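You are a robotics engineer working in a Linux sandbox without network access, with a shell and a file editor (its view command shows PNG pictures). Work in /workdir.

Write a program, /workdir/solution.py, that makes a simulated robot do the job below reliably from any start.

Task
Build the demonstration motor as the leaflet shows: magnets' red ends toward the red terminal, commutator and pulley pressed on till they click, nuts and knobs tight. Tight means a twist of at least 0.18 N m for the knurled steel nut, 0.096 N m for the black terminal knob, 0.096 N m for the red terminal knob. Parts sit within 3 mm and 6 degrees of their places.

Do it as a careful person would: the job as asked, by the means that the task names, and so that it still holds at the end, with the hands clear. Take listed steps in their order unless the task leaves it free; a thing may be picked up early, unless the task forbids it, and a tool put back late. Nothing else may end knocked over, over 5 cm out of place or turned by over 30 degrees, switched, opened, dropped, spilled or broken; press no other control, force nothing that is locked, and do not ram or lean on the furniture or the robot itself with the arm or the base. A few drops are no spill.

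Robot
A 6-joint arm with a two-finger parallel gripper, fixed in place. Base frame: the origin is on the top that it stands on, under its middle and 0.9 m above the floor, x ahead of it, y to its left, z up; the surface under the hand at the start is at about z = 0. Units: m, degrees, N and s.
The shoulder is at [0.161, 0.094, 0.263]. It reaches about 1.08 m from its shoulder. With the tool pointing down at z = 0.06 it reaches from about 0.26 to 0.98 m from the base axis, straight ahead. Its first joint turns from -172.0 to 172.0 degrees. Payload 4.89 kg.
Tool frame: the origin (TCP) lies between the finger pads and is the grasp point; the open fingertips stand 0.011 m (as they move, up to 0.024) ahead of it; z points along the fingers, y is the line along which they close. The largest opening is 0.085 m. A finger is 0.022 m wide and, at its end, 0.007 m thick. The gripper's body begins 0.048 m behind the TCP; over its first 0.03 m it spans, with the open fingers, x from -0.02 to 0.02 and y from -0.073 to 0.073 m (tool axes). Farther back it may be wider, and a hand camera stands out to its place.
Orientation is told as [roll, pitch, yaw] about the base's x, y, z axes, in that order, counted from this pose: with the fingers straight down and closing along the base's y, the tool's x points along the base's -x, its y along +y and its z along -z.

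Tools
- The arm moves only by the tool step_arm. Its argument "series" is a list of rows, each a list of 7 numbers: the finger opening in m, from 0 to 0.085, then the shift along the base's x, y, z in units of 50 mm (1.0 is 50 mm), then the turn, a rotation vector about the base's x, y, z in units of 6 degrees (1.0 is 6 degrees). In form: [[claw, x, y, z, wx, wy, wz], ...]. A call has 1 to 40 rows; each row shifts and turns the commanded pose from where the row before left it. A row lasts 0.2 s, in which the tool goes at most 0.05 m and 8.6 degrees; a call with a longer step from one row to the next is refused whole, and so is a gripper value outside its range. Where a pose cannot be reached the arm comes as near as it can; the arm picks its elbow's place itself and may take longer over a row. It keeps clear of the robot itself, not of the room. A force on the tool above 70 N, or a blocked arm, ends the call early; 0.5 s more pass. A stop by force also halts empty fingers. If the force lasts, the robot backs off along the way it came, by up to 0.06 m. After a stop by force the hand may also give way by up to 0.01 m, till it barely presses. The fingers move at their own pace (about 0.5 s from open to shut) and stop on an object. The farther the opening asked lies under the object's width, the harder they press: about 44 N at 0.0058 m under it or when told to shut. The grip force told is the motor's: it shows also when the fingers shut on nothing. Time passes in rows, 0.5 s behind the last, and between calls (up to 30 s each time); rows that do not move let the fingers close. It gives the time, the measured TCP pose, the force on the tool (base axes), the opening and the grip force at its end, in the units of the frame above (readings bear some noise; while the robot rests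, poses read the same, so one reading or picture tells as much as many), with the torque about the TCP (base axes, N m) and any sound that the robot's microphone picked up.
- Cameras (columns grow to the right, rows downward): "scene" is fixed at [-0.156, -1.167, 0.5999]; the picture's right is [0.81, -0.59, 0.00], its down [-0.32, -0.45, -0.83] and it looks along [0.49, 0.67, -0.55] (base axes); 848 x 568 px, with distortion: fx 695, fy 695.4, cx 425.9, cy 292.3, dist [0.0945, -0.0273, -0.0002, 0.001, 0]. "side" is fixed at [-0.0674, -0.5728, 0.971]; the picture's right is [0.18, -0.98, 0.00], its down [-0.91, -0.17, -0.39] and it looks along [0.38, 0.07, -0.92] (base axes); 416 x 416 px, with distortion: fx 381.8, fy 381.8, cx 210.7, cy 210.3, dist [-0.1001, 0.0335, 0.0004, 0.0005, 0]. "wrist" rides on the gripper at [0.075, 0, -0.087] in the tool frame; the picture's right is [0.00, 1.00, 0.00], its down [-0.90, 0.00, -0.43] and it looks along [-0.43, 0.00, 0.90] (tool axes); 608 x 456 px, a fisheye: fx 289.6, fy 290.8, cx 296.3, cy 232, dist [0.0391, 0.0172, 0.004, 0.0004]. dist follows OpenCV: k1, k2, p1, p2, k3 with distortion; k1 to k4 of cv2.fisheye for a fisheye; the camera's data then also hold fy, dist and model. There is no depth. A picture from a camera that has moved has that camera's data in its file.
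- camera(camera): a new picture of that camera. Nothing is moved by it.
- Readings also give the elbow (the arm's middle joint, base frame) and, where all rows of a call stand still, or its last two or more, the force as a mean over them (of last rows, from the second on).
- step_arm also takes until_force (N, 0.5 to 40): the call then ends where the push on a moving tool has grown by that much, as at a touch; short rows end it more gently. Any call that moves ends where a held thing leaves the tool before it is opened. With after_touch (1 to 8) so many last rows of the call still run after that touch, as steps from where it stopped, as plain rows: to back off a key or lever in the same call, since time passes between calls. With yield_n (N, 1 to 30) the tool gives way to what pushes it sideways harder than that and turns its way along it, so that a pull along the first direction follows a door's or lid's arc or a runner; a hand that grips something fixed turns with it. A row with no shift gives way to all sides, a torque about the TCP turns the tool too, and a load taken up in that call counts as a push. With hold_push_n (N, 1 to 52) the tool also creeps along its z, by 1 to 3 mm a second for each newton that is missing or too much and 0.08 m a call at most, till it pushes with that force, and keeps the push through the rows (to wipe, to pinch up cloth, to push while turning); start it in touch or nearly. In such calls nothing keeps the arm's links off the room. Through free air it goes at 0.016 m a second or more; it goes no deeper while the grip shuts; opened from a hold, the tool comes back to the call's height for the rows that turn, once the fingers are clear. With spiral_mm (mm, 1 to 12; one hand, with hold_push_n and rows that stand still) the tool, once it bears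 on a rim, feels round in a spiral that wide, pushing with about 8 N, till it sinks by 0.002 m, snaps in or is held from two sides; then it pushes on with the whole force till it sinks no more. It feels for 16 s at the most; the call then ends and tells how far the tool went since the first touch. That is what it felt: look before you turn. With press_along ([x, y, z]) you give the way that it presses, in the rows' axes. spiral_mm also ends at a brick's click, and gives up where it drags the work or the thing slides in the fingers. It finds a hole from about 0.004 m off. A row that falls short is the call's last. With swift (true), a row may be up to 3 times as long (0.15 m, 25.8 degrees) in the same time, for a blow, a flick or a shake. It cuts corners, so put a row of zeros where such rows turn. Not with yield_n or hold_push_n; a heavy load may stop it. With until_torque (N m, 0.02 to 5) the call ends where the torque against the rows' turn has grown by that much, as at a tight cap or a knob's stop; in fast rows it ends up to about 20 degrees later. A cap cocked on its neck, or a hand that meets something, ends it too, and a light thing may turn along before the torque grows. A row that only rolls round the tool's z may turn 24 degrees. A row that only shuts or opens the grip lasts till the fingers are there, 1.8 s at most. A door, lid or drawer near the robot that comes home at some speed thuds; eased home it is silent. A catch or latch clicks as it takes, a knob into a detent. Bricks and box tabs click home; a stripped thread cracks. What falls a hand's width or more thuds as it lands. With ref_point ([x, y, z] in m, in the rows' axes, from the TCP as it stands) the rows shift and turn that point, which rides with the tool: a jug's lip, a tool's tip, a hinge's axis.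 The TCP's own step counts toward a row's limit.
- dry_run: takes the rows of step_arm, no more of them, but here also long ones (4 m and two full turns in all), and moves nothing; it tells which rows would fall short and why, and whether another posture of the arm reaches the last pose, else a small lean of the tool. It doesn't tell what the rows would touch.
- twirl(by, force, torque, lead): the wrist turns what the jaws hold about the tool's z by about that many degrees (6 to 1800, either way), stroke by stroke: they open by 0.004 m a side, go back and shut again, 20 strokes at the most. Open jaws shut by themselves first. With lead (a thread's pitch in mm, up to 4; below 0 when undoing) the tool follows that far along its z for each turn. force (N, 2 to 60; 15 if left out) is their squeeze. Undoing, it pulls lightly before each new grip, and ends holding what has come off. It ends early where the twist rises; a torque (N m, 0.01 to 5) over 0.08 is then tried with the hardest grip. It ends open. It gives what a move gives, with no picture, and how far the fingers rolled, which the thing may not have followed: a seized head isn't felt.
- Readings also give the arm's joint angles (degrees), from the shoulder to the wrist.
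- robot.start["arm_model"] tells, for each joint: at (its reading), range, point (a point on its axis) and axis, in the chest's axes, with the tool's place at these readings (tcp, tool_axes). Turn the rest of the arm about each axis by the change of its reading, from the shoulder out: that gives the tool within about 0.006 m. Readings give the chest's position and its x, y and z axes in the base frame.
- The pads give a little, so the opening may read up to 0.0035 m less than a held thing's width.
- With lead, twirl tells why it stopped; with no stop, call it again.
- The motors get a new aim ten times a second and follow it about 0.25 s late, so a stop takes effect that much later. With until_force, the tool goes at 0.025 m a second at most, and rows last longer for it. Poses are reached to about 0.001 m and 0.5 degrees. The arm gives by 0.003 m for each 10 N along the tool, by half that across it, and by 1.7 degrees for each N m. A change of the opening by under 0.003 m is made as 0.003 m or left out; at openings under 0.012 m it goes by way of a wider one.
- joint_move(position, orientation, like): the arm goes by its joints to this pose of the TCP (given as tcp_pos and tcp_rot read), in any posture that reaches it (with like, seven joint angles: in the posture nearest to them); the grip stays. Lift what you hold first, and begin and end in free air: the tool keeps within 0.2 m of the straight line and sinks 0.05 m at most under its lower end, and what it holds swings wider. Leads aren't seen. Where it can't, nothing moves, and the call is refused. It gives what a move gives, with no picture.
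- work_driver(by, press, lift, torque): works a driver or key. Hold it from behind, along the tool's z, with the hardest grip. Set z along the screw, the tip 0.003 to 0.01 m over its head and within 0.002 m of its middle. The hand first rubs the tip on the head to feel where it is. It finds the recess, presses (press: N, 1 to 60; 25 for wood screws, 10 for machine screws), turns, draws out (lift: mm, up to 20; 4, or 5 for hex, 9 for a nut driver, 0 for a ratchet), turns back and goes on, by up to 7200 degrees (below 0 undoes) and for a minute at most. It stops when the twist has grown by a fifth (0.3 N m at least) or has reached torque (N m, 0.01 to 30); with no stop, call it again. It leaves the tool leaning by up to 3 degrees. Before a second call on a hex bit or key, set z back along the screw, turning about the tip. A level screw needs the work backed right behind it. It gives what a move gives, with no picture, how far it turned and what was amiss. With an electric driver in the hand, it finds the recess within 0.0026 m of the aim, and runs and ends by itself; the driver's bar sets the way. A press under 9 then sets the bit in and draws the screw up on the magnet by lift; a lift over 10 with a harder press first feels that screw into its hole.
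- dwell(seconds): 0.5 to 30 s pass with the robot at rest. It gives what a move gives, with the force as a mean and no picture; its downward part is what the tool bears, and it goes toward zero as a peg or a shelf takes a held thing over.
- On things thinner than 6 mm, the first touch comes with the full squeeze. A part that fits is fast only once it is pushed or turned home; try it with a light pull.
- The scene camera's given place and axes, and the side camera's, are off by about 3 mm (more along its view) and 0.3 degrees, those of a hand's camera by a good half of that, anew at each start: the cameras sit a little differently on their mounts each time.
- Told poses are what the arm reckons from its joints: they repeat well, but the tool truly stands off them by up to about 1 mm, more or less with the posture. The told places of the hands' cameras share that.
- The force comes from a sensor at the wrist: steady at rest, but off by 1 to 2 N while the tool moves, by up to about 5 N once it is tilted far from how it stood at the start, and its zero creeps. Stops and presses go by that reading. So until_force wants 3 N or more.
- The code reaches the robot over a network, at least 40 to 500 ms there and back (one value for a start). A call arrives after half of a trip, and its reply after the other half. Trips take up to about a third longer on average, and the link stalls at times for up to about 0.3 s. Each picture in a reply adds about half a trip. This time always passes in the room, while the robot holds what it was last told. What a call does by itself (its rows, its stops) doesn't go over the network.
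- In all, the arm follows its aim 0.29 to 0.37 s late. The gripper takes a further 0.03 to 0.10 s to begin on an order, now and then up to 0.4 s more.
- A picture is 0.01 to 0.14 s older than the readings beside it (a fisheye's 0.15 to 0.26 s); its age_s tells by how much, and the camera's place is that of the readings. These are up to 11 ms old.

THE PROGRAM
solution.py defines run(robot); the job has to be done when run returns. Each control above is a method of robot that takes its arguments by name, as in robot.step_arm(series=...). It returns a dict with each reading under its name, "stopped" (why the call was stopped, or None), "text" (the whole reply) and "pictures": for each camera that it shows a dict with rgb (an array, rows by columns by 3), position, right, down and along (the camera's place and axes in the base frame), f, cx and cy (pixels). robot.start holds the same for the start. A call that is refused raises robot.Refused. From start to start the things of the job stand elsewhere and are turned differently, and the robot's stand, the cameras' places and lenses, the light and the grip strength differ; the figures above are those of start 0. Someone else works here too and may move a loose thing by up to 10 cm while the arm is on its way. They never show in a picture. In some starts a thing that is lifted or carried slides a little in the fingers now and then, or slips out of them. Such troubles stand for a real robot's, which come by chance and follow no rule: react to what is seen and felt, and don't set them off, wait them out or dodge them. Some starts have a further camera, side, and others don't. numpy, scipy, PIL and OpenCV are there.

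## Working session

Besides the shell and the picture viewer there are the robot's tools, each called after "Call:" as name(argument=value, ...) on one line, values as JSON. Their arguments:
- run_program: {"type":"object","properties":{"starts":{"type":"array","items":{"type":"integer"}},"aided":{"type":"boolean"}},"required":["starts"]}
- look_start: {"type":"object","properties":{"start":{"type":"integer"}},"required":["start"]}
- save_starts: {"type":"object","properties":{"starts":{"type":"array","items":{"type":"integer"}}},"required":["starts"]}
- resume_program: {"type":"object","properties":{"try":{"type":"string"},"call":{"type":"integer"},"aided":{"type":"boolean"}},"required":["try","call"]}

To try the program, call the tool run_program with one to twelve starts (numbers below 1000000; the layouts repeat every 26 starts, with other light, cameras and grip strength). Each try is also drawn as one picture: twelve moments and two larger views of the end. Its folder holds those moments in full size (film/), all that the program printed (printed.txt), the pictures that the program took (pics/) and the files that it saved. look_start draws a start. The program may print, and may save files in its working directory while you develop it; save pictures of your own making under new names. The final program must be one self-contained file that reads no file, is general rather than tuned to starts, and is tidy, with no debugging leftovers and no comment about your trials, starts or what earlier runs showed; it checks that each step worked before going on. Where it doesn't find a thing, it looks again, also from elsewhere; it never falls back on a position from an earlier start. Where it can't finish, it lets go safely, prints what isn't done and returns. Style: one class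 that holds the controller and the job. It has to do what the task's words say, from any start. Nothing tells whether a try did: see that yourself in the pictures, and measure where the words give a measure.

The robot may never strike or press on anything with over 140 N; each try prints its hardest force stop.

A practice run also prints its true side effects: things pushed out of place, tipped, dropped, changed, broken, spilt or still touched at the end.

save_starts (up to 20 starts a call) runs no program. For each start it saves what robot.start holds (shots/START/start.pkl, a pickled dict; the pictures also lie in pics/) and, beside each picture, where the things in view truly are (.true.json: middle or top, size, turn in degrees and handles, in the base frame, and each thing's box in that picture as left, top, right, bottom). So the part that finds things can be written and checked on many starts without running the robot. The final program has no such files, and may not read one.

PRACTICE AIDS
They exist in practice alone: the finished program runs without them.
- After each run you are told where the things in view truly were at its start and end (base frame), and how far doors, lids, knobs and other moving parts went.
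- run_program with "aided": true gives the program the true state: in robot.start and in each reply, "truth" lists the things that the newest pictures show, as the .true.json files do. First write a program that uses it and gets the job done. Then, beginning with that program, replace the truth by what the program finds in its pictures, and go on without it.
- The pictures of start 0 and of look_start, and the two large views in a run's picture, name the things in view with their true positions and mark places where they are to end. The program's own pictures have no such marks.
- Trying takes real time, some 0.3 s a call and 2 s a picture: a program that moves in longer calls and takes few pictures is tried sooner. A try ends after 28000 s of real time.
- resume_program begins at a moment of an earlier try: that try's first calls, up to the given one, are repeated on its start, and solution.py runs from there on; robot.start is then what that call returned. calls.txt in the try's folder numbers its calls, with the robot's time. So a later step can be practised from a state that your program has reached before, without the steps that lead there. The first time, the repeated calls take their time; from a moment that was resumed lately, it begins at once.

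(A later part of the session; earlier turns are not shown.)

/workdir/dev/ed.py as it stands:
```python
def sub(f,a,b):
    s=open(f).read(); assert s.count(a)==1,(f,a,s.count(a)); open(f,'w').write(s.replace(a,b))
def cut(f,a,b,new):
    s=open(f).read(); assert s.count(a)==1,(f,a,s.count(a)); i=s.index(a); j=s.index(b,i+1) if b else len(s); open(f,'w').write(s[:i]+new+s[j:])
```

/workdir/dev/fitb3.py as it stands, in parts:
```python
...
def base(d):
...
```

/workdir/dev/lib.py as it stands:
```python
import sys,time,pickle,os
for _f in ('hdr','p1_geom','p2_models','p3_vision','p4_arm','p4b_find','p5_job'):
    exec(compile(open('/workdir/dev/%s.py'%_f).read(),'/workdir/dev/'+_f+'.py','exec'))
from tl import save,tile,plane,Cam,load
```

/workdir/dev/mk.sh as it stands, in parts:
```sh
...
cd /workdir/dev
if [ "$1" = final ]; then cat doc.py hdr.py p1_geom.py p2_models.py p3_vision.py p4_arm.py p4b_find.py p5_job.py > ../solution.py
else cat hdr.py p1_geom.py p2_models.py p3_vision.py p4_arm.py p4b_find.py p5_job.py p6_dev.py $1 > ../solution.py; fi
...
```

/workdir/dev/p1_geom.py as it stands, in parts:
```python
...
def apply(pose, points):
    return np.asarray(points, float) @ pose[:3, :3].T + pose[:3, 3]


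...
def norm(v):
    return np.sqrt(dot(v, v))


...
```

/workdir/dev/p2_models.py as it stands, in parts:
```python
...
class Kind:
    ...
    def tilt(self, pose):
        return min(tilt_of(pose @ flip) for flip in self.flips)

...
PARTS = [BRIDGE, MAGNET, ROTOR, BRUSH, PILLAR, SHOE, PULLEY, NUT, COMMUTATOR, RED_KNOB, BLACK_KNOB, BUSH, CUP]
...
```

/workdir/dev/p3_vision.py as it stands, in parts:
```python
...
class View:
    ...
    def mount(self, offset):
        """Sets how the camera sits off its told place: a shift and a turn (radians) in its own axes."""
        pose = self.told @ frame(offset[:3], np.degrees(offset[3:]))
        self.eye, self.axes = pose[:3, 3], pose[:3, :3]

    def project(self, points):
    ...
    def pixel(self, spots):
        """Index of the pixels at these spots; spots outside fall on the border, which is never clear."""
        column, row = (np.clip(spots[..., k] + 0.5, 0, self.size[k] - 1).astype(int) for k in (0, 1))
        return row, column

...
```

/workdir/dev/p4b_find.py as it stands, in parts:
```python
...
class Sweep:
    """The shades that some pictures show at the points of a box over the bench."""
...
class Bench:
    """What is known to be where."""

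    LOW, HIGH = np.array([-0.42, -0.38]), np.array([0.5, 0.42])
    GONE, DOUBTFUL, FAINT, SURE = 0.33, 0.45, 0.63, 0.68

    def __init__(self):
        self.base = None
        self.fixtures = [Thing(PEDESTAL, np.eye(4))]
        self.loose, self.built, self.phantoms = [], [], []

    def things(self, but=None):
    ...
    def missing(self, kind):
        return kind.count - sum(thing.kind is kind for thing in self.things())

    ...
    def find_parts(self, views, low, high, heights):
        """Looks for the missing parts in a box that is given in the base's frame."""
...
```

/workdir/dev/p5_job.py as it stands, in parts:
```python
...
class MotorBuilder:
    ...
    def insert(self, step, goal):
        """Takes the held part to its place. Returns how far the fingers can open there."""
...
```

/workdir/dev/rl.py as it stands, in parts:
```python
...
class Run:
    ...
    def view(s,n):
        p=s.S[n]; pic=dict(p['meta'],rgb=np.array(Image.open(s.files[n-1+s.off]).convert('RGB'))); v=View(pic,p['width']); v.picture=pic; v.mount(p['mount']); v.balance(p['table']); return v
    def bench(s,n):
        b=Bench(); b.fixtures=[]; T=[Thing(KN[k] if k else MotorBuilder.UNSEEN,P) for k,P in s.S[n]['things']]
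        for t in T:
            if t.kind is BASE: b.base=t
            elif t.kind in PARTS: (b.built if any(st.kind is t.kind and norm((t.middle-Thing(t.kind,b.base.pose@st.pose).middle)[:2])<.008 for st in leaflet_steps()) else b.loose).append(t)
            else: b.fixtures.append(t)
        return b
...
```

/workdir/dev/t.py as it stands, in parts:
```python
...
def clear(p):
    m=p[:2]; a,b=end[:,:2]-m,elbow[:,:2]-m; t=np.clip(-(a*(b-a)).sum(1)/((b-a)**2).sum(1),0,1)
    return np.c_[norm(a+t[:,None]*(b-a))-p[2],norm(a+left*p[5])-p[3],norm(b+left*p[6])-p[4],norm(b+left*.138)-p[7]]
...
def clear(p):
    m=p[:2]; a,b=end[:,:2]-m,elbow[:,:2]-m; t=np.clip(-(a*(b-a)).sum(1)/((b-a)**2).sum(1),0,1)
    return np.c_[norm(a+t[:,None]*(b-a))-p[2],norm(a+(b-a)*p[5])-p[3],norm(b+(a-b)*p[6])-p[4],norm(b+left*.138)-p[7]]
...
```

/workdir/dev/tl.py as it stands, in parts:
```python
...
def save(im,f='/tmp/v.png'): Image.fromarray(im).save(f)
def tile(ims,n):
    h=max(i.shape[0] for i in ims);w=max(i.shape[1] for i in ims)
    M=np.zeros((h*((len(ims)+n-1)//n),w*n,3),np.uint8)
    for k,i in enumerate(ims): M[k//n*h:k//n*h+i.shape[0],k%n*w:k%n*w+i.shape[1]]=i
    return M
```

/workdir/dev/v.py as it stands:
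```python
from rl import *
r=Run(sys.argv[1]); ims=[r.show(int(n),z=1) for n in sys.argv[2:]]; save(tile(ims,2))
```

Call:
run_program(starts=[6,10,11,12,13,14,16,17])

```text
start 6: the program ran to its end; ended at 1622 s after 668 calls; force stops 0; side effects: none; picture: runs/030_start6/film.png
truly, at the start (base frame, m): bearing cup middle [0.508, -0.341, 0.01], turned -78.0 degrees; wound rotor middle [0.742, -0.243, 0.059], turned 31.0 degrees; pole shoe middle [0.455, -0.076, 0.023], turned 4.0 degrees; bar magnet middle [0.511, -0.405, 0.008], turned -144.0 degrees; brush holder middle [0.837, -0.378, 0.043], turned 138.0 degrees; bridge pillar middle [0.862, -0.33, 0.048], turned -42.0 degrees; pole shoe middle [0.562, -0.121, 0.032], turned 130.0 degrees; bar magnet middle [0.42, -0.194, 0.017], turned -91.0 degrees; brush holder middle [0.801, -0.418, 0.043], turned 138.0 degrees; bridge pillar middle [0.911, -0.374, 0.048], turned -42.0 degrees; bearing bridge middle [0.837, -0.463, 0.022], turned -42.0 degrees; flanged bush middle [0.571, -0.427, 0.009], turned -133.0 degrees; copper commutator middle [0.709, -0.183, 0.008], turned 54.0 degrees; knurled steel nut middle [0.863, -0.57, 0.007], turned 152.0 degrees; black terminal knob middle [0.35, -0.38, 0.009], turned -86.0 degrees; knurled steel nut middle [1.002, -0.362, 0.007], turned -19.0 degrees
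truly, at the end (base frame, m): bearing cup middle [0.641, -0.313, 0.03], turned -29.0 degrees; wound rotor middle [0.641, -0.312, 0.083], turned 29.0 degrees; pole shoe middle [0.62, -0.292, 0.043], turned 135.0 degrees; bar magnet middle [0.693, -0.366, 0.046], turned -46.0 degrees; brush holder middle [0.602, -0.317, 0.054], turned -175.0 degrees; bridge pillar middle [0.678, -0.276, 0.059], turned -69.0 degrees; pole shoe middle [0.661, -0.334, 0.043], turned -45.0 degrees; bar magnet middle [0.588, -0.259, 0.046], turned -45.0 degrees; brush holder middle [0.68, -0.31, 0.054], turned 4.0 degrees; bridge pillar middle [0.604, -0.35, 0.059], turned -99.0 degrees; bearing bridge middle [0.641, -0.312, 0.101], turned -45.0 degrees; flanged bush middle [0.641, -0.313, 0.107], turned -122.0 degrees; copper commutator middle [0.641, -0.312, 0.08], turned -158.0 degrees; knurled steel nut middle [0.678, -0.276, 0.112], turned 114.0 degrees; black terminal knob middle [0.539, -0.278, 0.037], turned -113.0 degrees; knurled steel nut middle [0.604, -0.35, 0.112], turned -129.0 degrees
162 the pole shoe slipped out of the fingers
228 moving the pole shoe to where it can be taken better
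435 the commutator slipped out of the fingers
466 moving the commutator to where it can be taken better
981 moving the knurled nut to where it can be taken better
1227 the red knob slipped out of the fingers
1622 not done: commutator

start 10: the program ran to its end; ended at 1476 s after 623 calls; force stops 0; side effects: none; picture: runs/030_start10/film.png
truly, at the start (base frame, m): bearing cup middle [0.435, -0.258, 0.01], turned 14.0 degrees; wound rotor middle [0.489, -0.013, 0.068], turned -84.0 degrees; pole shoe middle [0.482, 0.15, 0.023], turned 118.0 degrees; bar magnet middle [0.356, -0.015, 0.017], turned -107.0 degrees; brush holder middle [0.786, -0.232, 0.043], turned 135.0 degrees; bridge pillar middle [0.814, -0.184, 0.048], turned -45.0 degrees; pole shoe middle [0.627, -0.051, 0.023], turned -49.0 degrees; bar magnet middle [0.385, -0.096, 0.017], turned 114.0 degrees; brush holder middle [0.748, -0.27, 0.043], turned 135.0 degrees; bridge pillar middle [0.86, -0.231, 0.048], turned -45.0 degrees; bearing bridge middle [0.783, -0.316, 0.022], turned -45.0 degrees; flanged bush middle [0.48, -0.42, 0.009], turned -50.0 degrees; copper commutator middle [0.52, -0.285, 0.008], turned 123.0 degrees; knurled steel nut middle [0.365, -0.249, 0.007], turned -135.0 degrees; black terminal knob middle [0.612, 0.036, 0.009], turned -66.0 degrees; knurled steel nut middle [0.691, -0.065, 0.007], turned 23.0 degrees
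truly, at the end (base frame, m): bearing cup middle [0.569, -0.171, 0.03], turned 69.0 degrees; wound rotor middle [0.569, -0.172, 0.083], turned -96.0 degrees; pole shoe middle [0.549, -0.15, 0.043], turned 135.0 degrees; bar magnet middle [0.517, -0.118, 0.046], turned -45.0 degrees; brush holder middle [0.531, -0.174, 0.054], turned -175.0 degrees; bridge pillar middle [0.532, -0.208, 0.059], turned -101.0 degrees; pole shoe middle [0.59, -0.193, 0.043], turned -45.0 degrees; bar magnet middle [0.623, -0.225, 0.046], turned -45.0 degrees; brush holder middle [0.609, -0.169, 0.054], turned 5.0 degrees; bridge pillar middle [0.607, -0.135, 0.059], turned -106.0 degrees; bearing bridge middle [0.569, -0.172, 0.101], turned -46.0 degrees; flanged bush middle [0.569, -0.172, 0.107], turned -28.0 degrees; copper commutator middle [0.569, -0.172, 0.08], turned 67.0 degrees; knurled steel nut middle [0.533, -0.208, 0.112], turned -137.0 degrees; black terminal knob middle [0.468, -0.137, 0.037], turned -157.0 degrees; knurled steel nut middle [0.607, -0.135, 0.112], turned -12.0 degrees
1104 the hand was stopped on its way
1476 the motor is built

start 11: the program ran to its end; ended at 1529 s after 671 calls; force stops 0; side effects: none; picture: runs/030_start11/film.png
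truly, at the start (base frame, m): bearing cup middle [0.508, 0.209, 0.01], turned -83.0 degrees; wound rotor middle [0.585, 0.18, 0.059], turned 84.0 degrees; pole shoe middle [0.484, -0.271, 0.023], turned 93.0 degrees; bar magnet middle [0.432, -0.076, 0.017], turned -58.0 degrees; brush holder middle [0.816, -0.278, 0.043], turned 134.0 degrees; bridge pillar middle [0.845, -0.231, 0.048], turned -46.0 degrees; pole shoe middle [0.576, -0.329, 0.023], turned -50.0 degrees; bar magnet middle [0.734, -0.164, 0.008], turned -43.0 degrees; brush holder middle [0.777, -0.315, 0.043], turned 134.0 degrees; bridge pillar middle [0.89, -0.279, 0.048], turned -46.0 degrees; bearing bridge middle [0.811, -0.362, 0.022], turned -46.0 degrees; flanged bush middle [0.529, -0.439, 0.009], turned 11.0 degrees; copper commutator middle [0.331, -0.314, 0.008], turned -70.0 degrees; knurled steel nut middle [0.682, -0.504, 0.007], turned 9.0 degrees; black terminal knob middle [0.654, -0.037, 0.009], turned -131.0 degrees; knurled steel nut middle [0.967, -0.262, 0.007], turned 168.0 degrees
truly, at the end (base frame, m): bearing cup middle [0.606, -0.208, 0.03], turned -102.0 degrees; wound rotor middle [0.605, -0.207, 0.083], turned 40.0 degrees; pole shoe middle [0.584, -0.186, 0.043], turned 135.0 degrees; bar magnet middle [0.553, -0.154, 0.046], turned -45.0 degrees; brush holder middle [0.567, -0.211, 0.054], turned -175.0 degrees; bridge pillar middle [0.643, -0.171, 0.059], turned -113.0 degrees; pole shoe middle [0.627, -0.228, 0.043], turned -45.0 degrees; bar magnet middle [0.658, -0.26, 0.046], turned -45.0 degrees; brush holder middle [0.645, -0.204, 0.054], turned 5.0 degrees; bridge pillar middle [0.569, -0.244, 0.059], turned -89.0 degrees; bearing bridge middle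 [0.605, -0.207, 0.101], turned -45.0 degrees; flanged bush middle [0.606, -0.207, 0.107], turned 39.0 degrees; copper commutator middle [0.605, -0.207, 0.08], turned 140.0 degrees; knurled steel nut middle [0.643, -0.17, 0.112], turned 2.0 degrees; black terminal knob middle [0.504, -0.173, 0.037], turned 92.0 degrees; knurled steel nut middle [0.569, -0.244, 0.112], turned 112.0 degrees
298 the commutator slipped out of the fingers
326 no way found to take the commutator to its place
342 no way found to take the commutator to its place
358 no way found to take the commutator to its place
376 no way found to take the commutator to its place
392 no way found to take the commutator to its place
408 no way found to take the commutator to its place
425 no way found to take the commutator to its place
440 no way found to take the commutator to its place
456 no way found to take the commutator to its place
472 no way found to take the commutator to its place
488 moving the commutator to where it can be taken better
1529 the motor is built

start 12: the program ran to its end; ended at 1866 s after 860 calls; force stops 0; side effects: none; picture: runs/030_start12/film.png
truly, at the start (base frame, m): bearing cup middle [0.129, -0.494, 0.01], turned 11.0 degrees; wound rotor middle [0.531, -0.384, 0.059], turned -38.0 degrees; pole shoe middle [0.077, -0.365, 0.023], turned -47.0 degrees; bar magnet middle [0.369, -0.509, 0.008], turned -164.0 degrees; brush holder middle [0.215, -0.851, 0.043], turned 98.0 degrees; bridge pillar middle [0.265, -0.83, 0.048], turned -82.0 degrees; pole shoe middle [0.0, -0.478, 0.023], turned 1.0 degrees; bar magnet middle [0.267, -0.351, 0.017], turned 126.0 degrees; brush holder middle [0.161, -0.858, 0.043], turned 98.0 degrees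; bridge pillar middle [0.274, -0.895, 0.048], turned -82.0 degrees; bearing bridge middle [0.161, -0.916, 0.022], turned -82.0 degrees; flanged bush middle [0.089, -0.67, 0.009], turned -175.0 degrees; copper commutator middle [0.361, -0.593, 0.008], turned 48.0 degrees; knurled steel nut middle [0.357, -0.796, 0.007], turned 30.0 degrees; black terminal knob middle [0.35, -0.668, 0.009], turned 107.0 degrees; knurled steel nut middle [0.081, -0.604, 0.007], turned -17.0 degrees
truly, at the end (base frame, m): bearing cup middle [0.231, -0.625, 0.03], turned 59.0 degrees; wound rotor middle [0.232, -0.624, 0.083], turned -78.0 degrees; pole shoe middle [0.231, -0.655, 0.043], turned -90.0 degrees; bar magnet middle [0.231, -0.7, 0.046], turned -90.0 degrees; brush holder middle [0.261, -0.65, 0.054], turned -40.0 degrees; bridge pillar middle [0.283, -0.626, 0.059], turned -128.0 degrees; pole shoe middle [0.231, -0.595, 0.043], turned 90.0 degrees; bar magnet middle [0.231, -0.55, 0.046], turned -90.0 degrees; brush holder middle [0.201, -0.599, 0.054], turned 140.0 degrees; bridge pillar middle [0.179, -0.625, 0.059], turned -128.0 degrees; bearing bridge middle [0.232, -0.624, 0.101], turned 90.0 degrees; flanged bush middle [0.232, -0.624, 0.107], turned -166.0 degrees; copper commutator middle [0.232, -0.624, 0.08], turned -19.0 degrees; knurled steel nut middle [0.283, -0.625, 0.112], turned -8.0 degrees; black terminal knob middle [0.184, -0.529, 0.037], turned 177.0 degrees; knurled steel nut middle [0.179, -0.625, 0.112], turned -38.0 degrees
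126 something isn't where it was
130 the arm has no way there
381 the arm has no way there
486 moving the commutator to where it can be taken better
494 something isn't where it was
568 the arm has no way there
707 no commutator was found
844 no commutator was found
1866 the motor is built

start 13: the program ran to its end; ended at 1283 s after 571 calls; force stops 0; side effects: none; picture: runs/030_start13/film.png
truly, at the start (base frame, m): bearing cup middle [0.32, -0.34, 0.019], turned 24.0 degrees; wound rotor middle [0.118, -0.355, 0.059], turned 179.0 degrees; pole shoe middle [0.427, -0.555, 0.023], turned 149.0 degrees; bar magnet middle [0.283, -0.273, 0.017], turned -73.0 degrees; brush holder middle [0.379, -0.718, 0.043], turned 90.0 degrees; bridge pillar middle [0.432, -0.704, 0.048], turned -90.0 degrees; pole shoe middle [0.539, -0.226, 0.023], turned -14.0 degrees; bar magnet middle [0.146, -0.541, 0.008], turned -53.0 degrees; brush holder middle [0.325, -0.718, 0.043], turned 90.0 degrees; bridge pillar middle [0.432, -0.77, 0.048], turned -90.0 degrees; bearing bridge middle [0.317, -0.775, 0.022], turned -90.0 degrees; flanged bush middle [0.195, -0.82, 0.009], turned -119.0 degrees; copper commutator middle [0.411, -0.312, 0.017], turned 59.0 degrees; knurled steel nut middle [0.149, -0.842, 0.007], turned -115.0 degrees; black terminal knob middle [0.163, -0.476, 0.009], turned 133.0 degrees; knurled steel nut middle [0.209, -0.737, 0.016], turned -90.0 degrees
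truly, at the end (base frame, m): bearing cup middle [0.281, -0.525, 0.03], turned 43.0 degrees; wound rotor middle [0.281, -0.525, 0.083], turned 147.0 degrees; pole shoe middle [0.282, -0.495, 0.043], turned 89.0 degrees; bar magnet middle [0.281, -0.6, 0.046], turned -90.0 degrees; brush holder middle [0.251, -0.499, 0.054], turned 140.0 degrees; bridge pillar middle [0.334, -0.525, 0.059], turned -136.0 degrees; pole shoe middle [0.281, -0.554, 0.043], turned -91.0 degrees; bar magnet middle [0.282, -0.449, 0.046], turned -90.0 degrees; brush holder middle [0.311, -0.55, 0.054], turned -40.0 degrees; bridge pillar middle [0.229, -0.524, 0.059], turned -142.0 degrees; bearing bridge middle [0.281, -0.525, 0.101], turned -90.0 degrees; flanged bush middle [0.281, -0.525, 0.107], turned -120.0 degrees; copper commutator middle [0.281, -0.525, 0.08], turned -8.0 degrees; knurled steel nut middle [0.229, -0.524, 0.112], turned -145.0 degrees; black terminal knob middle [0.234, -0.428, 0.037], turned 107.0 degrees; knurled steel nut middle [0.333, -0.525, 0.112], turned -115.0 degrees
838 moving the pulley to where it can be taken better
1283 the motor is built

start 14: the program ran to its end; ended at 2719 s after 1257 calls; force stops 0; side effects: none; picture: runs/030_start14/film.png
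truly, at the start (base frame, m): bearing cup middle [0.585, -0.331, 0.01], turned 171.0 degrees; wound rotor middle [0.349, -0.183, 0.059], turned 145.0 degrees; pole shoe middle [0.491, -0.33, 0.023], turned 47.0 degrees; bar magnet middle [0.688, -0.092, 0.008], turned 78.0 degrees; brush holder middle [0.869, -0.319, 0.043], turned 133.0 degrees; bridge pillar middle [0.898, -0.273, 0.048], turned -47.0 degrees; pole shoe middle [0.426, -0.336, 0.023], turned -32.0 degrees; bar magnet middle [0.52, -0.012, 0.017], turned 64.0 degrees; brush holder middle [0.83, -0.356, 0.043], turned 133.0 degrees; bridge pillar middle [0.943, -0.321, 0.048], turned -47.0 degrees; bearing bridge middle [0.863, -0.403, 0.022], turned -47.0 degrees; flanged bush middle [0.571, -0.392, 0.009], turned -144.0 degrees; copper commutator middle [0.563, 0.126, 0.008], turned -36.0 degrees; knurled steel nut middle [0.923, -0.474, 0.007], turned 20.0 degrees; black terminal knob middle [0.666, -0.409, 0.009], turned -124.0 degrees; knurled steel nut middle [0.554, -0.478, 0.007], turned -31.0 degrees
truly, at the end (base frame, m): bearing cup middle [0.641, -0.242, 0.03], turned 137.0 degrees; wound rotor middle [0.641, -0.242, 0.083], turned 168.0 degrees; pole shoe middle [0.62, -0.222, 0.043], turned 135.0 degrees; bar magnet middle [0.588, -0.19, 0.046], turned -45.0 degrees; brush holder middle [0.869, -0.319, 0.043], turned 133.0 degrees; bridge pillar middle [0.898, -0.273, 0.048], turned -47.0 degrees; pole shoe middle [0.663, -0.263, 0.043], turned -45.0 degrees; bar magnet middle [0.694, -0.295, 0.046], turned -45.0 degrees; brush holder middle [0.83, -0.356, 0.043], turned 133.0 degrees; bridge pillar middle [0.943, -0.321, 0.048], turned -47.0 degrees; bearing bridge middle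 [0.863, -0.403, 0.022], turned -47.0 degrees; flanged bush middle [0.571, -0.392, 0.009], turned -144.0 degrees; copper commutator middle [0.563, 0.126, 0.008], turned -36.0 degrees; knurled steel nut middle [0.923, -0.474, 0.007], turned 20.0 degrees; black terminal knob middle [0.666, -0.409, 0.009], turned -124.0 degrees; knurled steel nut middle [0.554, -0.478, 0.007], turned -31.0 degrees
487 no commutator was found
702 no commutator was found
921 no commutator was found
1024 moving the commutator to where it can be taken better
1033 something isn't where it was
1231 no commutator was found
1457 no commutator was found
1676 no commutator was found
1895 no commutator was found
2116 no commutator was found
2303 no commutator was found
2490 no commutator was found
2712 no commutator was found
2712 giving up: too many setbacks
2718 not done: commutator, first brush holder, second brush holder, first pillar, second pillar, bridge, flanged bush, first nut, second nut, pulley, red knob, black knob

start 16: the program ran to its end; ended at 1294 s after 567 calls; force stops 0; side effects: none; picture: runs/030_start16/film.png
truly, at the start (base frame, m): bearing cup middle [0.516, -0.359, 0.01], turned 57.0 degrees; wound rotor middle [0.433, -0.446, 0.068], turned -90.0 degrees; pole shoe middle [0.435, -0.556, 0.023], turned 4.0 degrees; bar magnet middle [0.133, -0.435, 0.008], turned 172.0 degrees; brush holder middle [0.331, -0.83, 0.043], turned 106.0 degrees; bridge pillar middle [0.378, -0.802, 0.048], turned -74.0 degrees; pole shoe middle [0.171, -0.532, 0.023], turned -58.0 degrees; bar magnet middle [0.344, -0.409, 0.017], turned -87.0 degrees; brush holder middle [0.279, -0.845, 0.043], turned 106.0 degrees; bridge pillar middle [0.397, -0.865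, 0.048], turned -74.0 degrees; bearing bridge middle [0.288, -0.902, 0.022], turned -74.0 degrees; flanged bush middle [0.111, -0.53, 0.009], turned -130.0 degrees; copper commutator middle [0.295, -0.36, 0.017], turned -104.0 degrees; knurled steel nut middle [0.148, -0.702, 0.007], turned 46.0 degrees; black terminal knob middle [0.506, -0.311, 0.009], turned 164.0 degrees; knurled steel nut middle [0.239, -0.853, 0.016], turned 102.0 degrees
truly, at the end (base frame, m): bearing cup middle [0.281, -0.624, 0.03], turned 121.0 degrees; wound rotor middle [0.282, -0.624, 0.083], turned -103.0 degrees; pole shoe middle [0.282, -0.595, 0.043], turned 90.0 degrees; bar magnet middle [0.282, -0.55, 0.046], turned -90.0 degrees; brush holder middle [0.311, -0.65, 0.054], turned -40.0 degrees; bridge pillar middle [0.334, -0.625, 0.059], turned -113.0 degrees; pole shoe middle [0.281, -0.654, 0.043], turned -90.0 degrees; bar magnet middle [0.281, -0.699, 0.046], turned -90.0 degrees; brush holder middle [0.252, -0.599, 0.054], turned 140.0 degrees; bridge pillar middle [0.23, -0.625, 0.059], turned -133.0 degrees; bearing bridge middle [0.282, -0.624, 0.101], turned 90.0 degrees; flanged bush middle [0.282, -0.625, 0.107], turned -109.0 degrees; copper commutator middle [0.282, -0.624, 0.08], turned -65.0 degrees; knurled steel nut middle [0.334, -0.625, 0.112], turned 22.0 degrees; black terminal knob middle [0.234, -0.528, 0.037], turned 128.0 degrees; knurled steel nut middle [0.23, -0.624, 0.112], turned -79.0 degrees
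282 the arm has no way there
1294 the motor is built

start 17: the program ran to its end; ended at 1468 s after 543 calls; force stops 0; side effects: none; picture: runs/030_start17/film.png
truly, at the start (base frame, m): bearing cup middle [0.186, -0.417, 0.019], turned -123.0 degrees; wound rotor middle [0.48, -0.35, 0.059], turned -40.0 degrees; pole shoe middle [0.069, -0.629, 0.023], turned 51.0 degrees; bar magnet middle [-0.031, -0.447, 0.008], turned 69.0 degrees; brush holder middle [0.202, -0.836, 0.043], turned 106.0 degrees; bridge pillar middle [0.249, -0.808, 0.048], turned -74.0 degrees; pole shoe middle [0.119, -0.546, 0.023], turned -49.0 degrees; bar magnet middle [0.344, -0.511, 0.008], turned 172.0 degrees; brush holder middle [0.15, -0.851, 0.043], turned 106.0 degrees; bridge pillar middle [0.267, -0.872, 0.048], turned -74.0 degrees; bearing bridge middle [0.158, -0.908, 0.022], turned -74.0 degrees; flanged bush middle [0.401, -0.876, 0.009], turned -42.0 degrees; copper commutator middle [0.389, -0.564, 0.008], turned -172.0 degrees; knurled steel nut middle [0.456, -0.896, 0.007], turned 135.0 degrees; black terminal knob middle [0.402, -0.704, 0.009], turned -24.0 degrees; knurled steel nut middle [0.016, -0.887, 0.016], turned 45.0 degrees
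truly, at the end (base frame, m): bearing cup middle [0.232, -0.625, 0.03], turned -84.0 degrees; wound rotor middle [0.233, -0.625, 0.083], turned -79.0 degrees; pole shoe middle [0.232, -0.594, 0.043], turned 90.0 degrees; bar magnet middle [0.232, -0.55, 0.046], turned -90.0 degrees; brush holder middle [0.262, -0.65, 0.054], turned -40.0 degrees; bridge pillar middle [0.284, -0.625, 0.059], turned -115.0 degrees; pole shoe middle [0.232, -0.655, 0.043], turned -90.0 degrees; bar magnet middle [0.232, -0.699, 0.046], turned -90.0 degrees; brush holder middle [0.202, -0.599, 0.054], turned 140.0 degrees; bridge pillar middle [0.18, -0.625, 0.059], turned -104.0 degrees; bearing bridge middle [0.232, -0.625, 0.101], turned 90.0 degrees; flanged bush middle [0.232, -0.625, 0.107], turned -57.0 degrees; copper commutator middle [0.233, -0.625, 0.08], turned 133.0 degrees; knurled steel nut middle [0.18, -0.625, 0.112], turned -78.0 degrees; black terminal knob middle [0.184, -0.529, 0.037], turned -39.0 degrees; knurled steel nut middle [0.284, -0.625, 0.112], turned 29.0 degrees
240 moving the bar magnet to where it can be taken better
1468 the motor is built
```

```bash
cd /workdir/runs; grep -n "guess commutator\|==\|review" 030_start14/log.txt | cut -c1-130 | head -60; echo; grep -n "guess commutator\|==\|review" 030_start12/log.txt | cut -c1-130 | head -64
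```

```text
50:     guess commutator [   9. -383.   15.] tilt 124 score 0.49
51:     guess commutator [-237. -383.   14.] tilt 130 score 0.56
85:== t126 [334 s real, cpu 58] bearing cup: done
112:== t160 [397 s real, cpu 64] first pole shoe: done
116:   review ['flanged bush 0.14']
139:== t191 [453 s real, cpu 66] second pole shoe: done
165:== t223 [515 s real, cpu 70] first magnet: done
191:== t254 [570 s real, cpu 72] second magnet: done
201:   review ['commutator -0.30 GONE']
229:== t306 [663 s real, cpu 87] rotor: done
248:     guess commutator [-238. -383.   14.] tilt 130 score 0.65
249:     guess commutator [  52. -386.   13.] tilt 139 score 0.65
289:     guess commutator [ 136. -382.   14.] tilt 132 score 0.54
290:     guess commutator [ -35. -379.   17.] tilt 134 score 0.58
291:     guess commutator [ 120. -385.   11.] tilt 133 score 0.57
292:     guess commutator [ -25. -384.   12.] tilt 135 score 0.48
332:     guess commutator [-176. -385.   13.] tilt 122 score 0.55
333:     guess commutator [-334. -389.   12.] tilt 90 score 0.48
335:== t487 [969 s real, cpu 122] no commutator was found
374:     guess commutator [-238. -384.   12.] tilt 130 score 0.66
375:     guess commutator [  52. -386.   16.] tilt 51 score 0.63
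376:     guess commutator [  15. -386.   11.] tilt 129 score 0.38
416:     guess commutator [ -35. -374.   22.] tilt 134 score 0.49
417:     guess commutator [ 136. -382.   13.] tilt 134 score 0.47
418:     guess commutator [ -25. -380.   16.] tilt 135 score 0.53
419:     guess commutator [ 122. -375.   21.] tilt 132 score 0.46
440:     guess commutator [-170. -392.   11.] tilt 90 score 0.38
441:     guess commutator [-152. -392.   11.] tilt 90 score 0.35
461:     guess commutator [-194. -386.   12.] tilt 123 score 0.59
463:== t702 [1309 s real, cpu 164] no commutator was found
483:     guess commutator [-299. -392.   11.] tilt 90 score 0.42
484:     guess commutator [-299. -392.   11.] tilt 90 score 0.42
504:     guess commutator [-237. -382.   15.] tilt 130 score 0.65
505:     guess commutator [  52. -389.   13.] tilt 51 score 0.64
526:     guess commutator [-358. -391.   11.] tilt 90 score 0.37
527:     guess commutator [-358. -399.   12.] tilt 90 score 0.42
547:     guess commutator [ 123. -377.   20.] tilt 133 score 0.51
548:     guess commutator [ -25. -380.   16.] tilt 134 score 0.52
549:     guess commutator [ 137. -384.   11.] tilt 131 score 0.52
589:     guess commutator [-194. -387.   11.] tilt 123 score 0.66
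590:     guess commutator [-281. -388.   15.] tilt 63 score 0.36
591:     guess commutator [-337. -388.   11.] tilt 90 score 0.49
593:== t921 [1649 s real, cpu 210] no commutator was found
632:     guess commutator [-238. -384.   12.] tilt 130 score 0.68
653:     guess commutator [-372. -371.   78.] tilt 75 score 0.69
656:== t1024 [1807 s real, cpu 233] moving the commutator to where it can be taken better
659:   review ['commutator -0.29 GONE']
660:== t1033 [1817 s real, cpu 233] something isn't where it was
690:     guess commutator [-238. -384.   12.] tilt 130 score 0.67
691:     guess commutator [  26. -385.   11.] tilt 129 score 0.40
692:     guess commutator [  52. -388.   14.] tilt 51 score 0.65
732:     guess commutator [ 123. -374.   23.] tilt 133 score 0.44
733:     guess commutator [ -35. -378.   18.] tilt 133 score 0.56
734:     guess commutator [ -22. -384.   12.] tilt 134 score 0.55
774:     guess commutator [-194. -381.   20.] tilt 120 score 0.50
775:     guess commutator [-281. -388.   14.] tilt 71 score 0.49
776:     guess commutator [-335. -389.   11.] tilt 90 score 0.50
778:== t1231 [2104 s real, cpu 275] no commutator was found
817:     guess commutator [  52. -388.   14.] tilt 51 score 0.63
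818:     guess commutator [  27. -386.   13.] tilt 141 score 0.44

48:     guess commutator [ -68. -382.   12.] tilt 50 score 0.43
49:     guess commutator [-192. -379.   16.] tilt 49 score 0.40
50:     guess commutator [-291. -389.   11.] tilt 90 score 0.52
84:== t118 [304 s real, cpu 51] bearing cup: done
89:   review ['commutator -0.23 GONE']
90:== t126 [318 s real, cpu 54] something isn't where it was
93:== t130 [328 s real, cpu 58] the arm has no way there
120:== t161 [383 s real, cpu 60] first pole shoe: done
148:== t188 [435 s real, cpu 62] second pole shoe: done
174:== t216 [492 s real, cpu 67] first magnet: done
200:== t245 [545 s real, cpu 69] second magnet: done
226:== t283 [620 s real, cpu 82] rotor: done
245:     guess commutator [ -15. -408.   11.] tilt 90 score 0.37
246:     guess commutator [-198. -390.    6.] tilt 134 score 0.41
247:     guess commutator [  31. -382.   12.] tilt 50 score 0.43
267:     guess commutator [ 260. -383.   13.] tilt 132 score 0.50
268:     guess commutator [-148. -381.   14.] tilt 135 score 0.52
269:     guess commutator [ 121. -387.    9.] tilt 134 score 0.58
291:== t381 [782 s real, cpu 107] the arm has no way there
311:     guess commutator [ -15. -405.   11.] tilt 90 score 0.36
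312:     guess commutator [-189. -377.   18.] tilt 50 score 0.44
313:     guess commutator [  57. -386.   16.] tilt 98 score 0.40
333:     guess commutator [-149. -380.   16.] tilt 134 score 0.53
334:     guess commutator [ 122. -380.   17.] tilt 134 score 0.64
335:     guess commutator [ 295. -389.   11.] tilt 90 score 0.38
356:     guess commutator [  35. -399.   11.] tilt 90 score 0.47
357:     guess commutator [  -4. -396.   11.] tilt 90 score 0.52
360:== t486 [975 s real, cpu 129] moving the commutator to where it can be taken better
363:   review ['commutator -0.23 GONE']
364:== t494 [988 s real, cpu 130] something isn't where it was
396:     guess commutator [ -11. -408.   12.] tilt 90 score 0.36
397:     guess commutator [  54. -373.   19.] tilt 50 score 0.36
398:     guess commutator [-192. -380.   14.] tilt 50 score 0.48
399:     guess commutator [  31. -380.   15.] tilt 50 score 0.45
413:== t568 [1113 s real, cpu 148] the arm has no way there
432:     guess commutator [  31. -387.    9.] tilt 127 score 0.43
452:     guess commutator [-149. -378.   17.] tilt 135 score 0.50
453:     guess commutator [ 122. -381.   15.] tilt 134 score 0.62
454:     guess commutator [ 255. -383.   13.] tilt 132 score 0.49
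495:     guess commutator [ -37. -391.   11.] tilt 90 score 0.40
496:     guess commutator [-168. -382.   13.] tilt 137 score 0.39
498:== t707 [1335 s real, cpu 176] no commutator was found
517:     guess commutator [ -14. -406.   12.] tilt 90 score 0.39
518:     guess commutator [-198. -390.    6.] tilt 133 score 0.39
538:     guess commutator [-150. -378.   17.] tilt 136 score 0.52
539:     guess commutator [ 122. -386.   10.] tilt 134 score 0.63
540:     guess commutator [ 255. -383.   14.] tilt 132 score 0.50
581:     guess commutator [ -37. -391.   11.] tilt 90 score 0.41
583:== t844 [1555 s real, cpu 205] no commutator was found
602:     guess commutator [ -15. -406.   11.] tilt 90 score 0.40
603:     guess commutator [-189. -377.   17.] tilt 50 score 0.43
623:     guess commutator [-147. -382.   14.] tilt 135 score 0.53
624:     guess commutator [ 266. -382.   14.] tilt 132 score 0.47
625:     guess commutator [ 122. -384.   12.] tilt 136 score 0.58
626:     guess commutator [-32. 129.   9.] tilt 0 score 0.69
663:== t958 [1754 s real, cpu 223] commutator: done
691:== t990 [1813 s real, cpu 226] first brush holder: done
718:== t1021 [1867 s real, cpu 229] second brush holder: done
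737:   review ['pillar 0.49']
755:== t1070 [1958 s real, cpu 245] first pillar: done
776:== t1099 [2012 s real, cpu 249] second pillar: done
808:== t1137 [2076 s real, cpu 256] bridge: done
839:== t1172 [2140 s real, cpu 261] flanged bush: done
897:== t1305 [2434 s real, cpu 270] first nut: done
```

```bash
cd /workdir/dev; python3 v.py 030_start14 7 8 13 14
```

```text
(no output)
```

View /tmp/v.png

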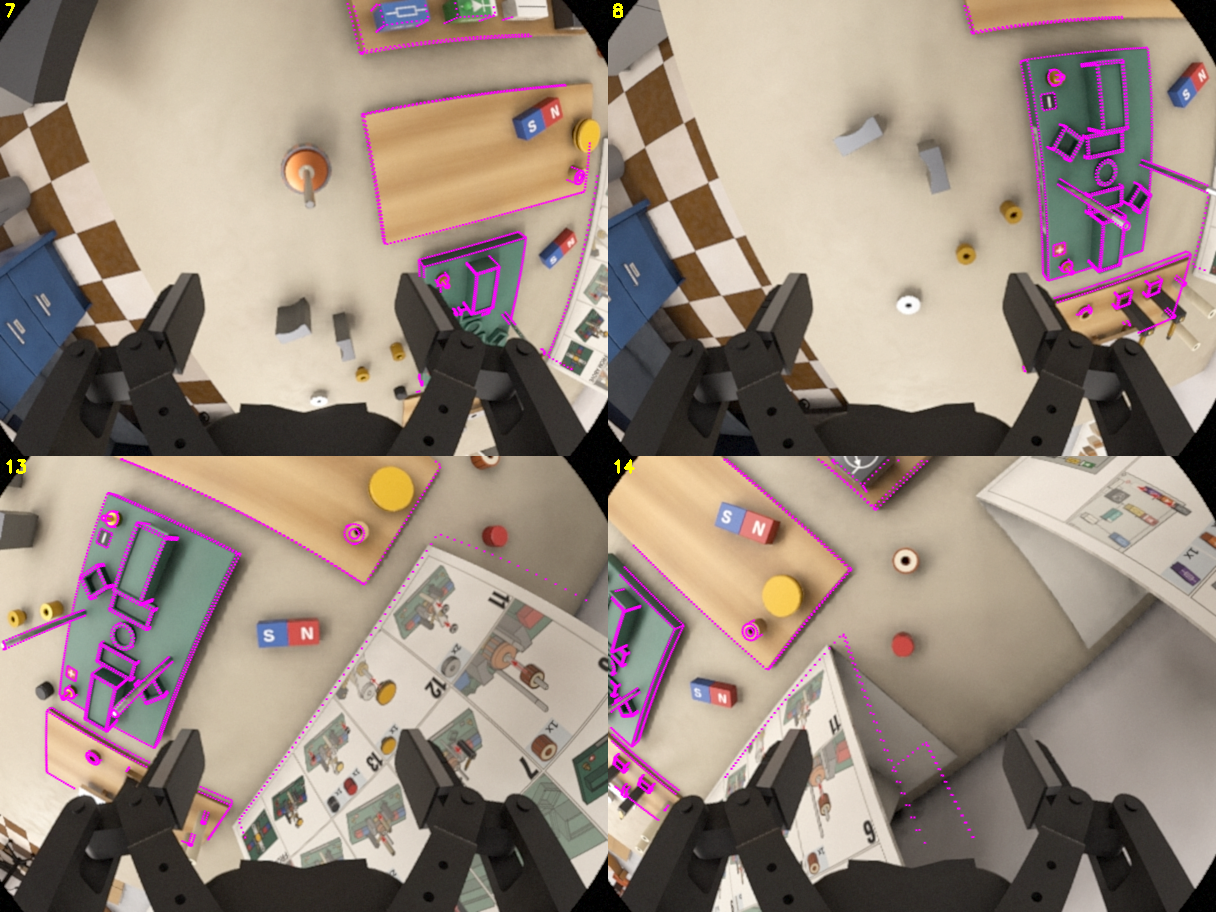

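```bash
cd /workdir/dev; cat > t16.py <<'E'
from rl import *
ims=[]
for name in sys.argv[1:]:
    r=Run(name); b=r.bench(16); V=[r.view(n) for n in range(1,16)]
    for v in V: v.mount(r.S[16]['mount'])
    g=np.stack(np.meshgrid(np.arange(-.7,.7,.003),np.arange(.55,-.55,-.003),[0]),-1)[:,:,0]; P=apply(b.base.pose,g)
    acc=np.zeros(P.shape); w=np.zeros(P.shape[:2])
    for v in V:
        px=v.pixel(v.project(P)); k=v.clear[px]/norm(P-v.eye)**6; acc+=v.smooth[px]*k[...,None]; w+=k
    im=(acc/(w[...,None]+1e-9)).astype(np.uint8)
    lo=((b.LOW*[1,-1]+[.7,.55])/.003).astype(int); hi=((b.HIGH*[1,-1]+[.7,.55])/.003).astype(int); cv2.rectangle(im,tuple(lo.tolist()),tuple(hi.tolist()),(255,0,255),1); ims.append(im)
save(tile(ims,3))
E
python3 t16.py 030_start14 030_start12 030_start6 030_start17 028_start0 027_start20; python3 - <<'E'
import json,glob,re,numpy as np,sys
sys.path.insert(0,'/workdir/dev')
E
```

```text
(no output)
```

View /tmp/v.png

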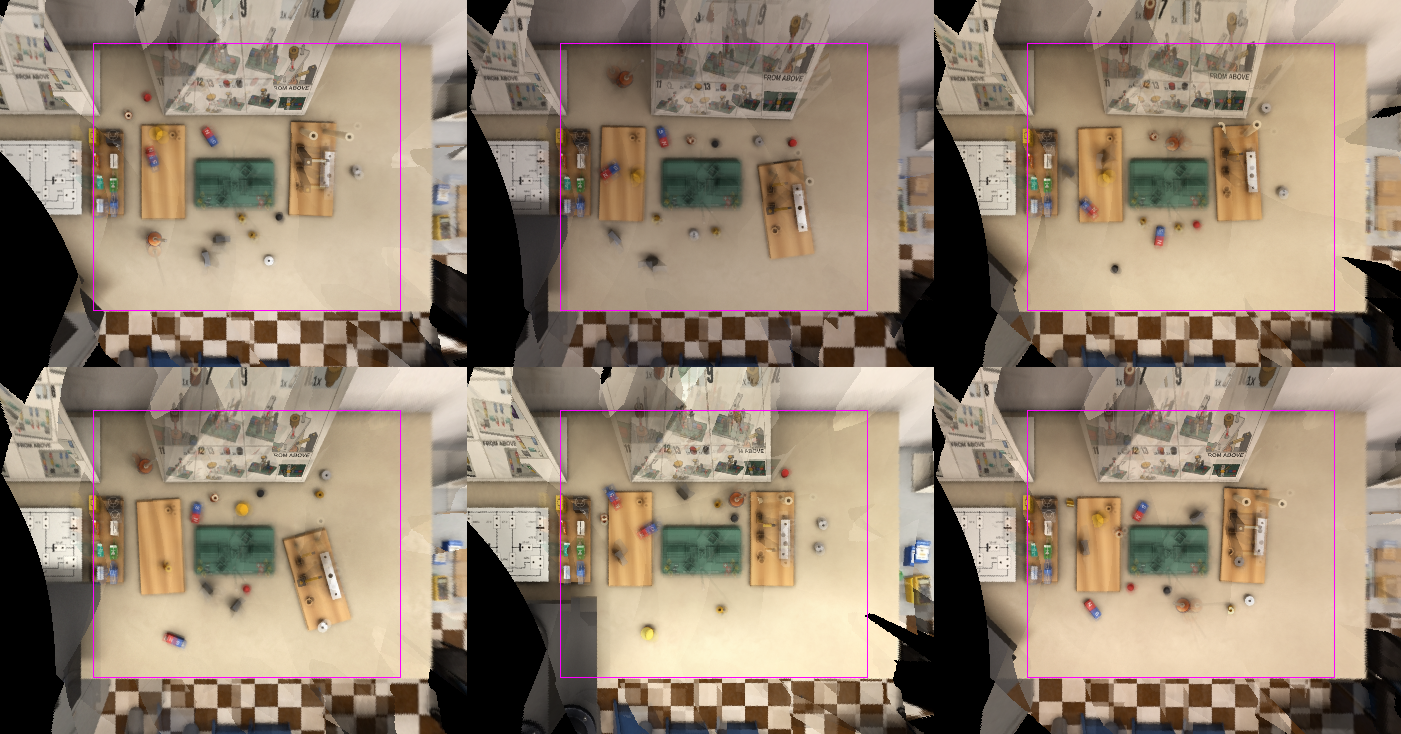

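```bash
cd /workdir/dev; python3 - <<'E'
from ed import *
sub('p4b_find.py','np.array([-0.42, -0.38]), np.array([0.5, 0.42])','np.array([-0.42, -0.345]), np.array([0.52, 0.385])')
E
cat > t17.py <<'E'
from rl import *
old=Bench.identify; G=[]
def ident(B,kind,place,views,floor):
    g=old(B,kind,place,views,floor); G.append((kind,place,g)); return g
Bench.identify=ident
ob=Sweep.blobs; BL={}
def blobs(s,kind,free):
    r=ob(s,kind,free); BL[kind]=(s,r.copy()); return r
Sweep.blobs=blobs
for name in sys.argv[1:]:
    r=Run(name); b=r.bench(16); V=[r.view(n) for n in range(1,16)]; G.clear()
    for v in V: v.mount(r.S[16]['mount'])
    b.loose=[]; b.find_parts(V,b.LOW,b.HIGH,np.arange(0.008, 0.05, 0.009)); out=[]
    for t in b.loose:
        L=[g for g in G if g[0] is t.kind]; i=[k for k,g in enumerate(L) if g[2].thing is t][0]; s,bl=BL[t.kind]; v=bl[norm(s.points-L[i][1])<.001].max()
        if i>=t.kind.count or v<.45 or t.score<.66: out.append('%s try%d blob%.2f sc%.2f t%.0f'%(t.kind.name[-5:],i,v,t.score,t.kind.tilt(t.pose)))
    print(name,out,'missing',[k.name for k in PARTS if b.missing(k)],flush=True)
E
(timeout 570 python3 t17.py 030_start14 030_start12 030_start6 030_start17 028_start0 028_start8 > /tmp/a1.txt & timeout 570 python3 t17.py 030_start10 030_start11 030_start13 030_start16 028_start9 027_start20 > /tmp/a2.txt; wait); cat /tmp/a1.txt /tmp/a2.txt
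```

```text
030_start14 ['ridge try2 blob1.22 sc0.86 t0', 'older try2 blob1.23 sc0.71 t0', 'illar try1 blob0.88 sc0.66 t0', 'illar try0 blob1.02 sc0.65 t0', 'd nut try2 blob1.33 sc0.89 t0', 'tator try1 blob0.62 sc0.66 t3', ' knob try3 blob1.38 sc0.76 t0', ' bush try3 blob1.04 sc0.71 t0', 'g cup try4 blob1.29 sc0.81 t0'] missing []
030_start12 ['ridge try3 blob1.16 sc0.80 t0', 'agnet try2 blob1.29 sc0.88 t0', 'older try2 blob1.23 sc0.78 t0', 'illar try1 blob1.01 sc0.65 t0', ' knob try3 blob1.40 sc0.82 t0', ' bush try2 blob1.09 sc0.73 t0', 'g cup try3 blob1.27 sc0.74 t0'] missing []
030_start6 ['ridge try1 blob1.22 sc0.83 t0', 'older try2 blob1.28 sc0.78 t0', 'illar try1 blob0.85 sc0.65 t0', 'illar try0 blob1.03 sc0.63 t0', 'd nut try2 blob1.25 sc0.70 t0', ' knob try3 blob1.31 sc0.74 t0', 'g cup try4 blob1.03 sc0.62 t0'] missing []
030_start17 ['ridge try3 blob1.14 sc0.83 t0', 'agnet try2 blob1.24 sc0.87 t0', 'older try2 blob1.22 sc0.81 t0', 'd nut try2 blob1.32 sc0.83 t0', ' knob try3 blob1.40 sc0.78 t0', 'g cup try1 blob1.35 sc0.86 t0'] missing []
028_start0 ['ridge try1 blob1.20 sc0.87 t0', 'older try2 blob1.29 sc0.85 t0', 'tator try2 blob0.67 sc0.65 t0', ' knob try3 blob1.36 sc0.82 t0', ' bush try2 blob1.12 sc0.53 t61', 'g cup try5 blob1.24 sc0.86 t0'] missing ['pulley']
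028_start8 ['ridge try2 blob1.22 sc0.82 t0', 'agnet try2 blob1.25 sc0.83 t0', 'older try2 blob1.27 sc0.80 t0', 'illar try1 blob0.98 sc0.64 t0', 'tator try0 blob0.73 sc0.66 t0', ' knob try3 blob1.33 sc0.84 t0', 'g cup try3 blob0.99 sc0.72 t0'] missing []
030_start10 ['ridge try2 blob1.21 sc0.89 t0', 'older try2 blob1.29 sc0.75 t0', 'illar try1 blob0.84 sc0.64 t0', 'tator try0 blob0.67 sc0.57 t0', ' knob try3 blob1.36 sc0.75 t0', 'g cup try1 blob1.13 sc0.71 t0'] missing []
030_start11 ['ridge try2 blob1.22 sc0.86 t0', 'older try2 blob1.30 sc0.76 t0', 'illar try5 blob0.79 sc0.70 t0', 'illar try0 blob0.90 sc0.66 t0', 'd nut try2 blob1.33 sc0.78 t0', 'tator try0 blob0.73 sc0.61 t0', ' knob try3 blob1.38 sc0.77 t0', ' bush try3 blob1.05 sc0.80 t0', 'g cup try4 blob1.21 sc0.81 t0'] missing []
030_start13 ['ridge try2 blob1.18 sc0.85 t0', 'agnet try2 blob1.28 sc0.85 t0', 'older try2 blob1.28 sc0.81 t0', 'tator try4 blob0.56 sc0.60 t0', ' knob try3 blob1.35 sc0.79 t0', 'g cup try1 blob1.21 sc0.81 t0'] missing []
030_start16 ['ridge try1 blob1.13 sc0.85 t0', 'agnet try2 blob1.29 sc0.88 t0', 'older try2 blob1.26 sc0.81 t0', 'illar try1 blob0.91 sc0.65 t0', 'd nut try2 blob1.17 sc0.79 t0', 'tator try0 blob0.87 sc0.57 t0', ' knob try3 blob1.38 sc0.85 t0', ' bush try2 blob1.08 sc0.82 t0', 'g cup try3 blob1.30 sc0.83 t0'] missing []
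028_start9 ['ridge try2 blob1.23 sc0.84 t0', 'older try2 blob1.26 sc0.79 t0', ' knob try3 blob1.37 sc0.82 t0', 'g cup try1 blob1.27 sc0.86 t0'] missing []
027_start20 ['ridge try1 blob1.23 sc0.81 t0', 'agnet try2 blob1.26 sc0.89 t0', 'older try2 blob1.24 sc0.75 t0', 'd nut try2 blob1.36 sc0.78 t0', 'tator try0 blob1.05 sc0.65 t0', ' knob try3 blob1.39 sc0.79 t0', ' bush try1 blob1.08 sc0.69 t0', 'g cup try2 blob1.33 sc0.81 t90'] missing []
```

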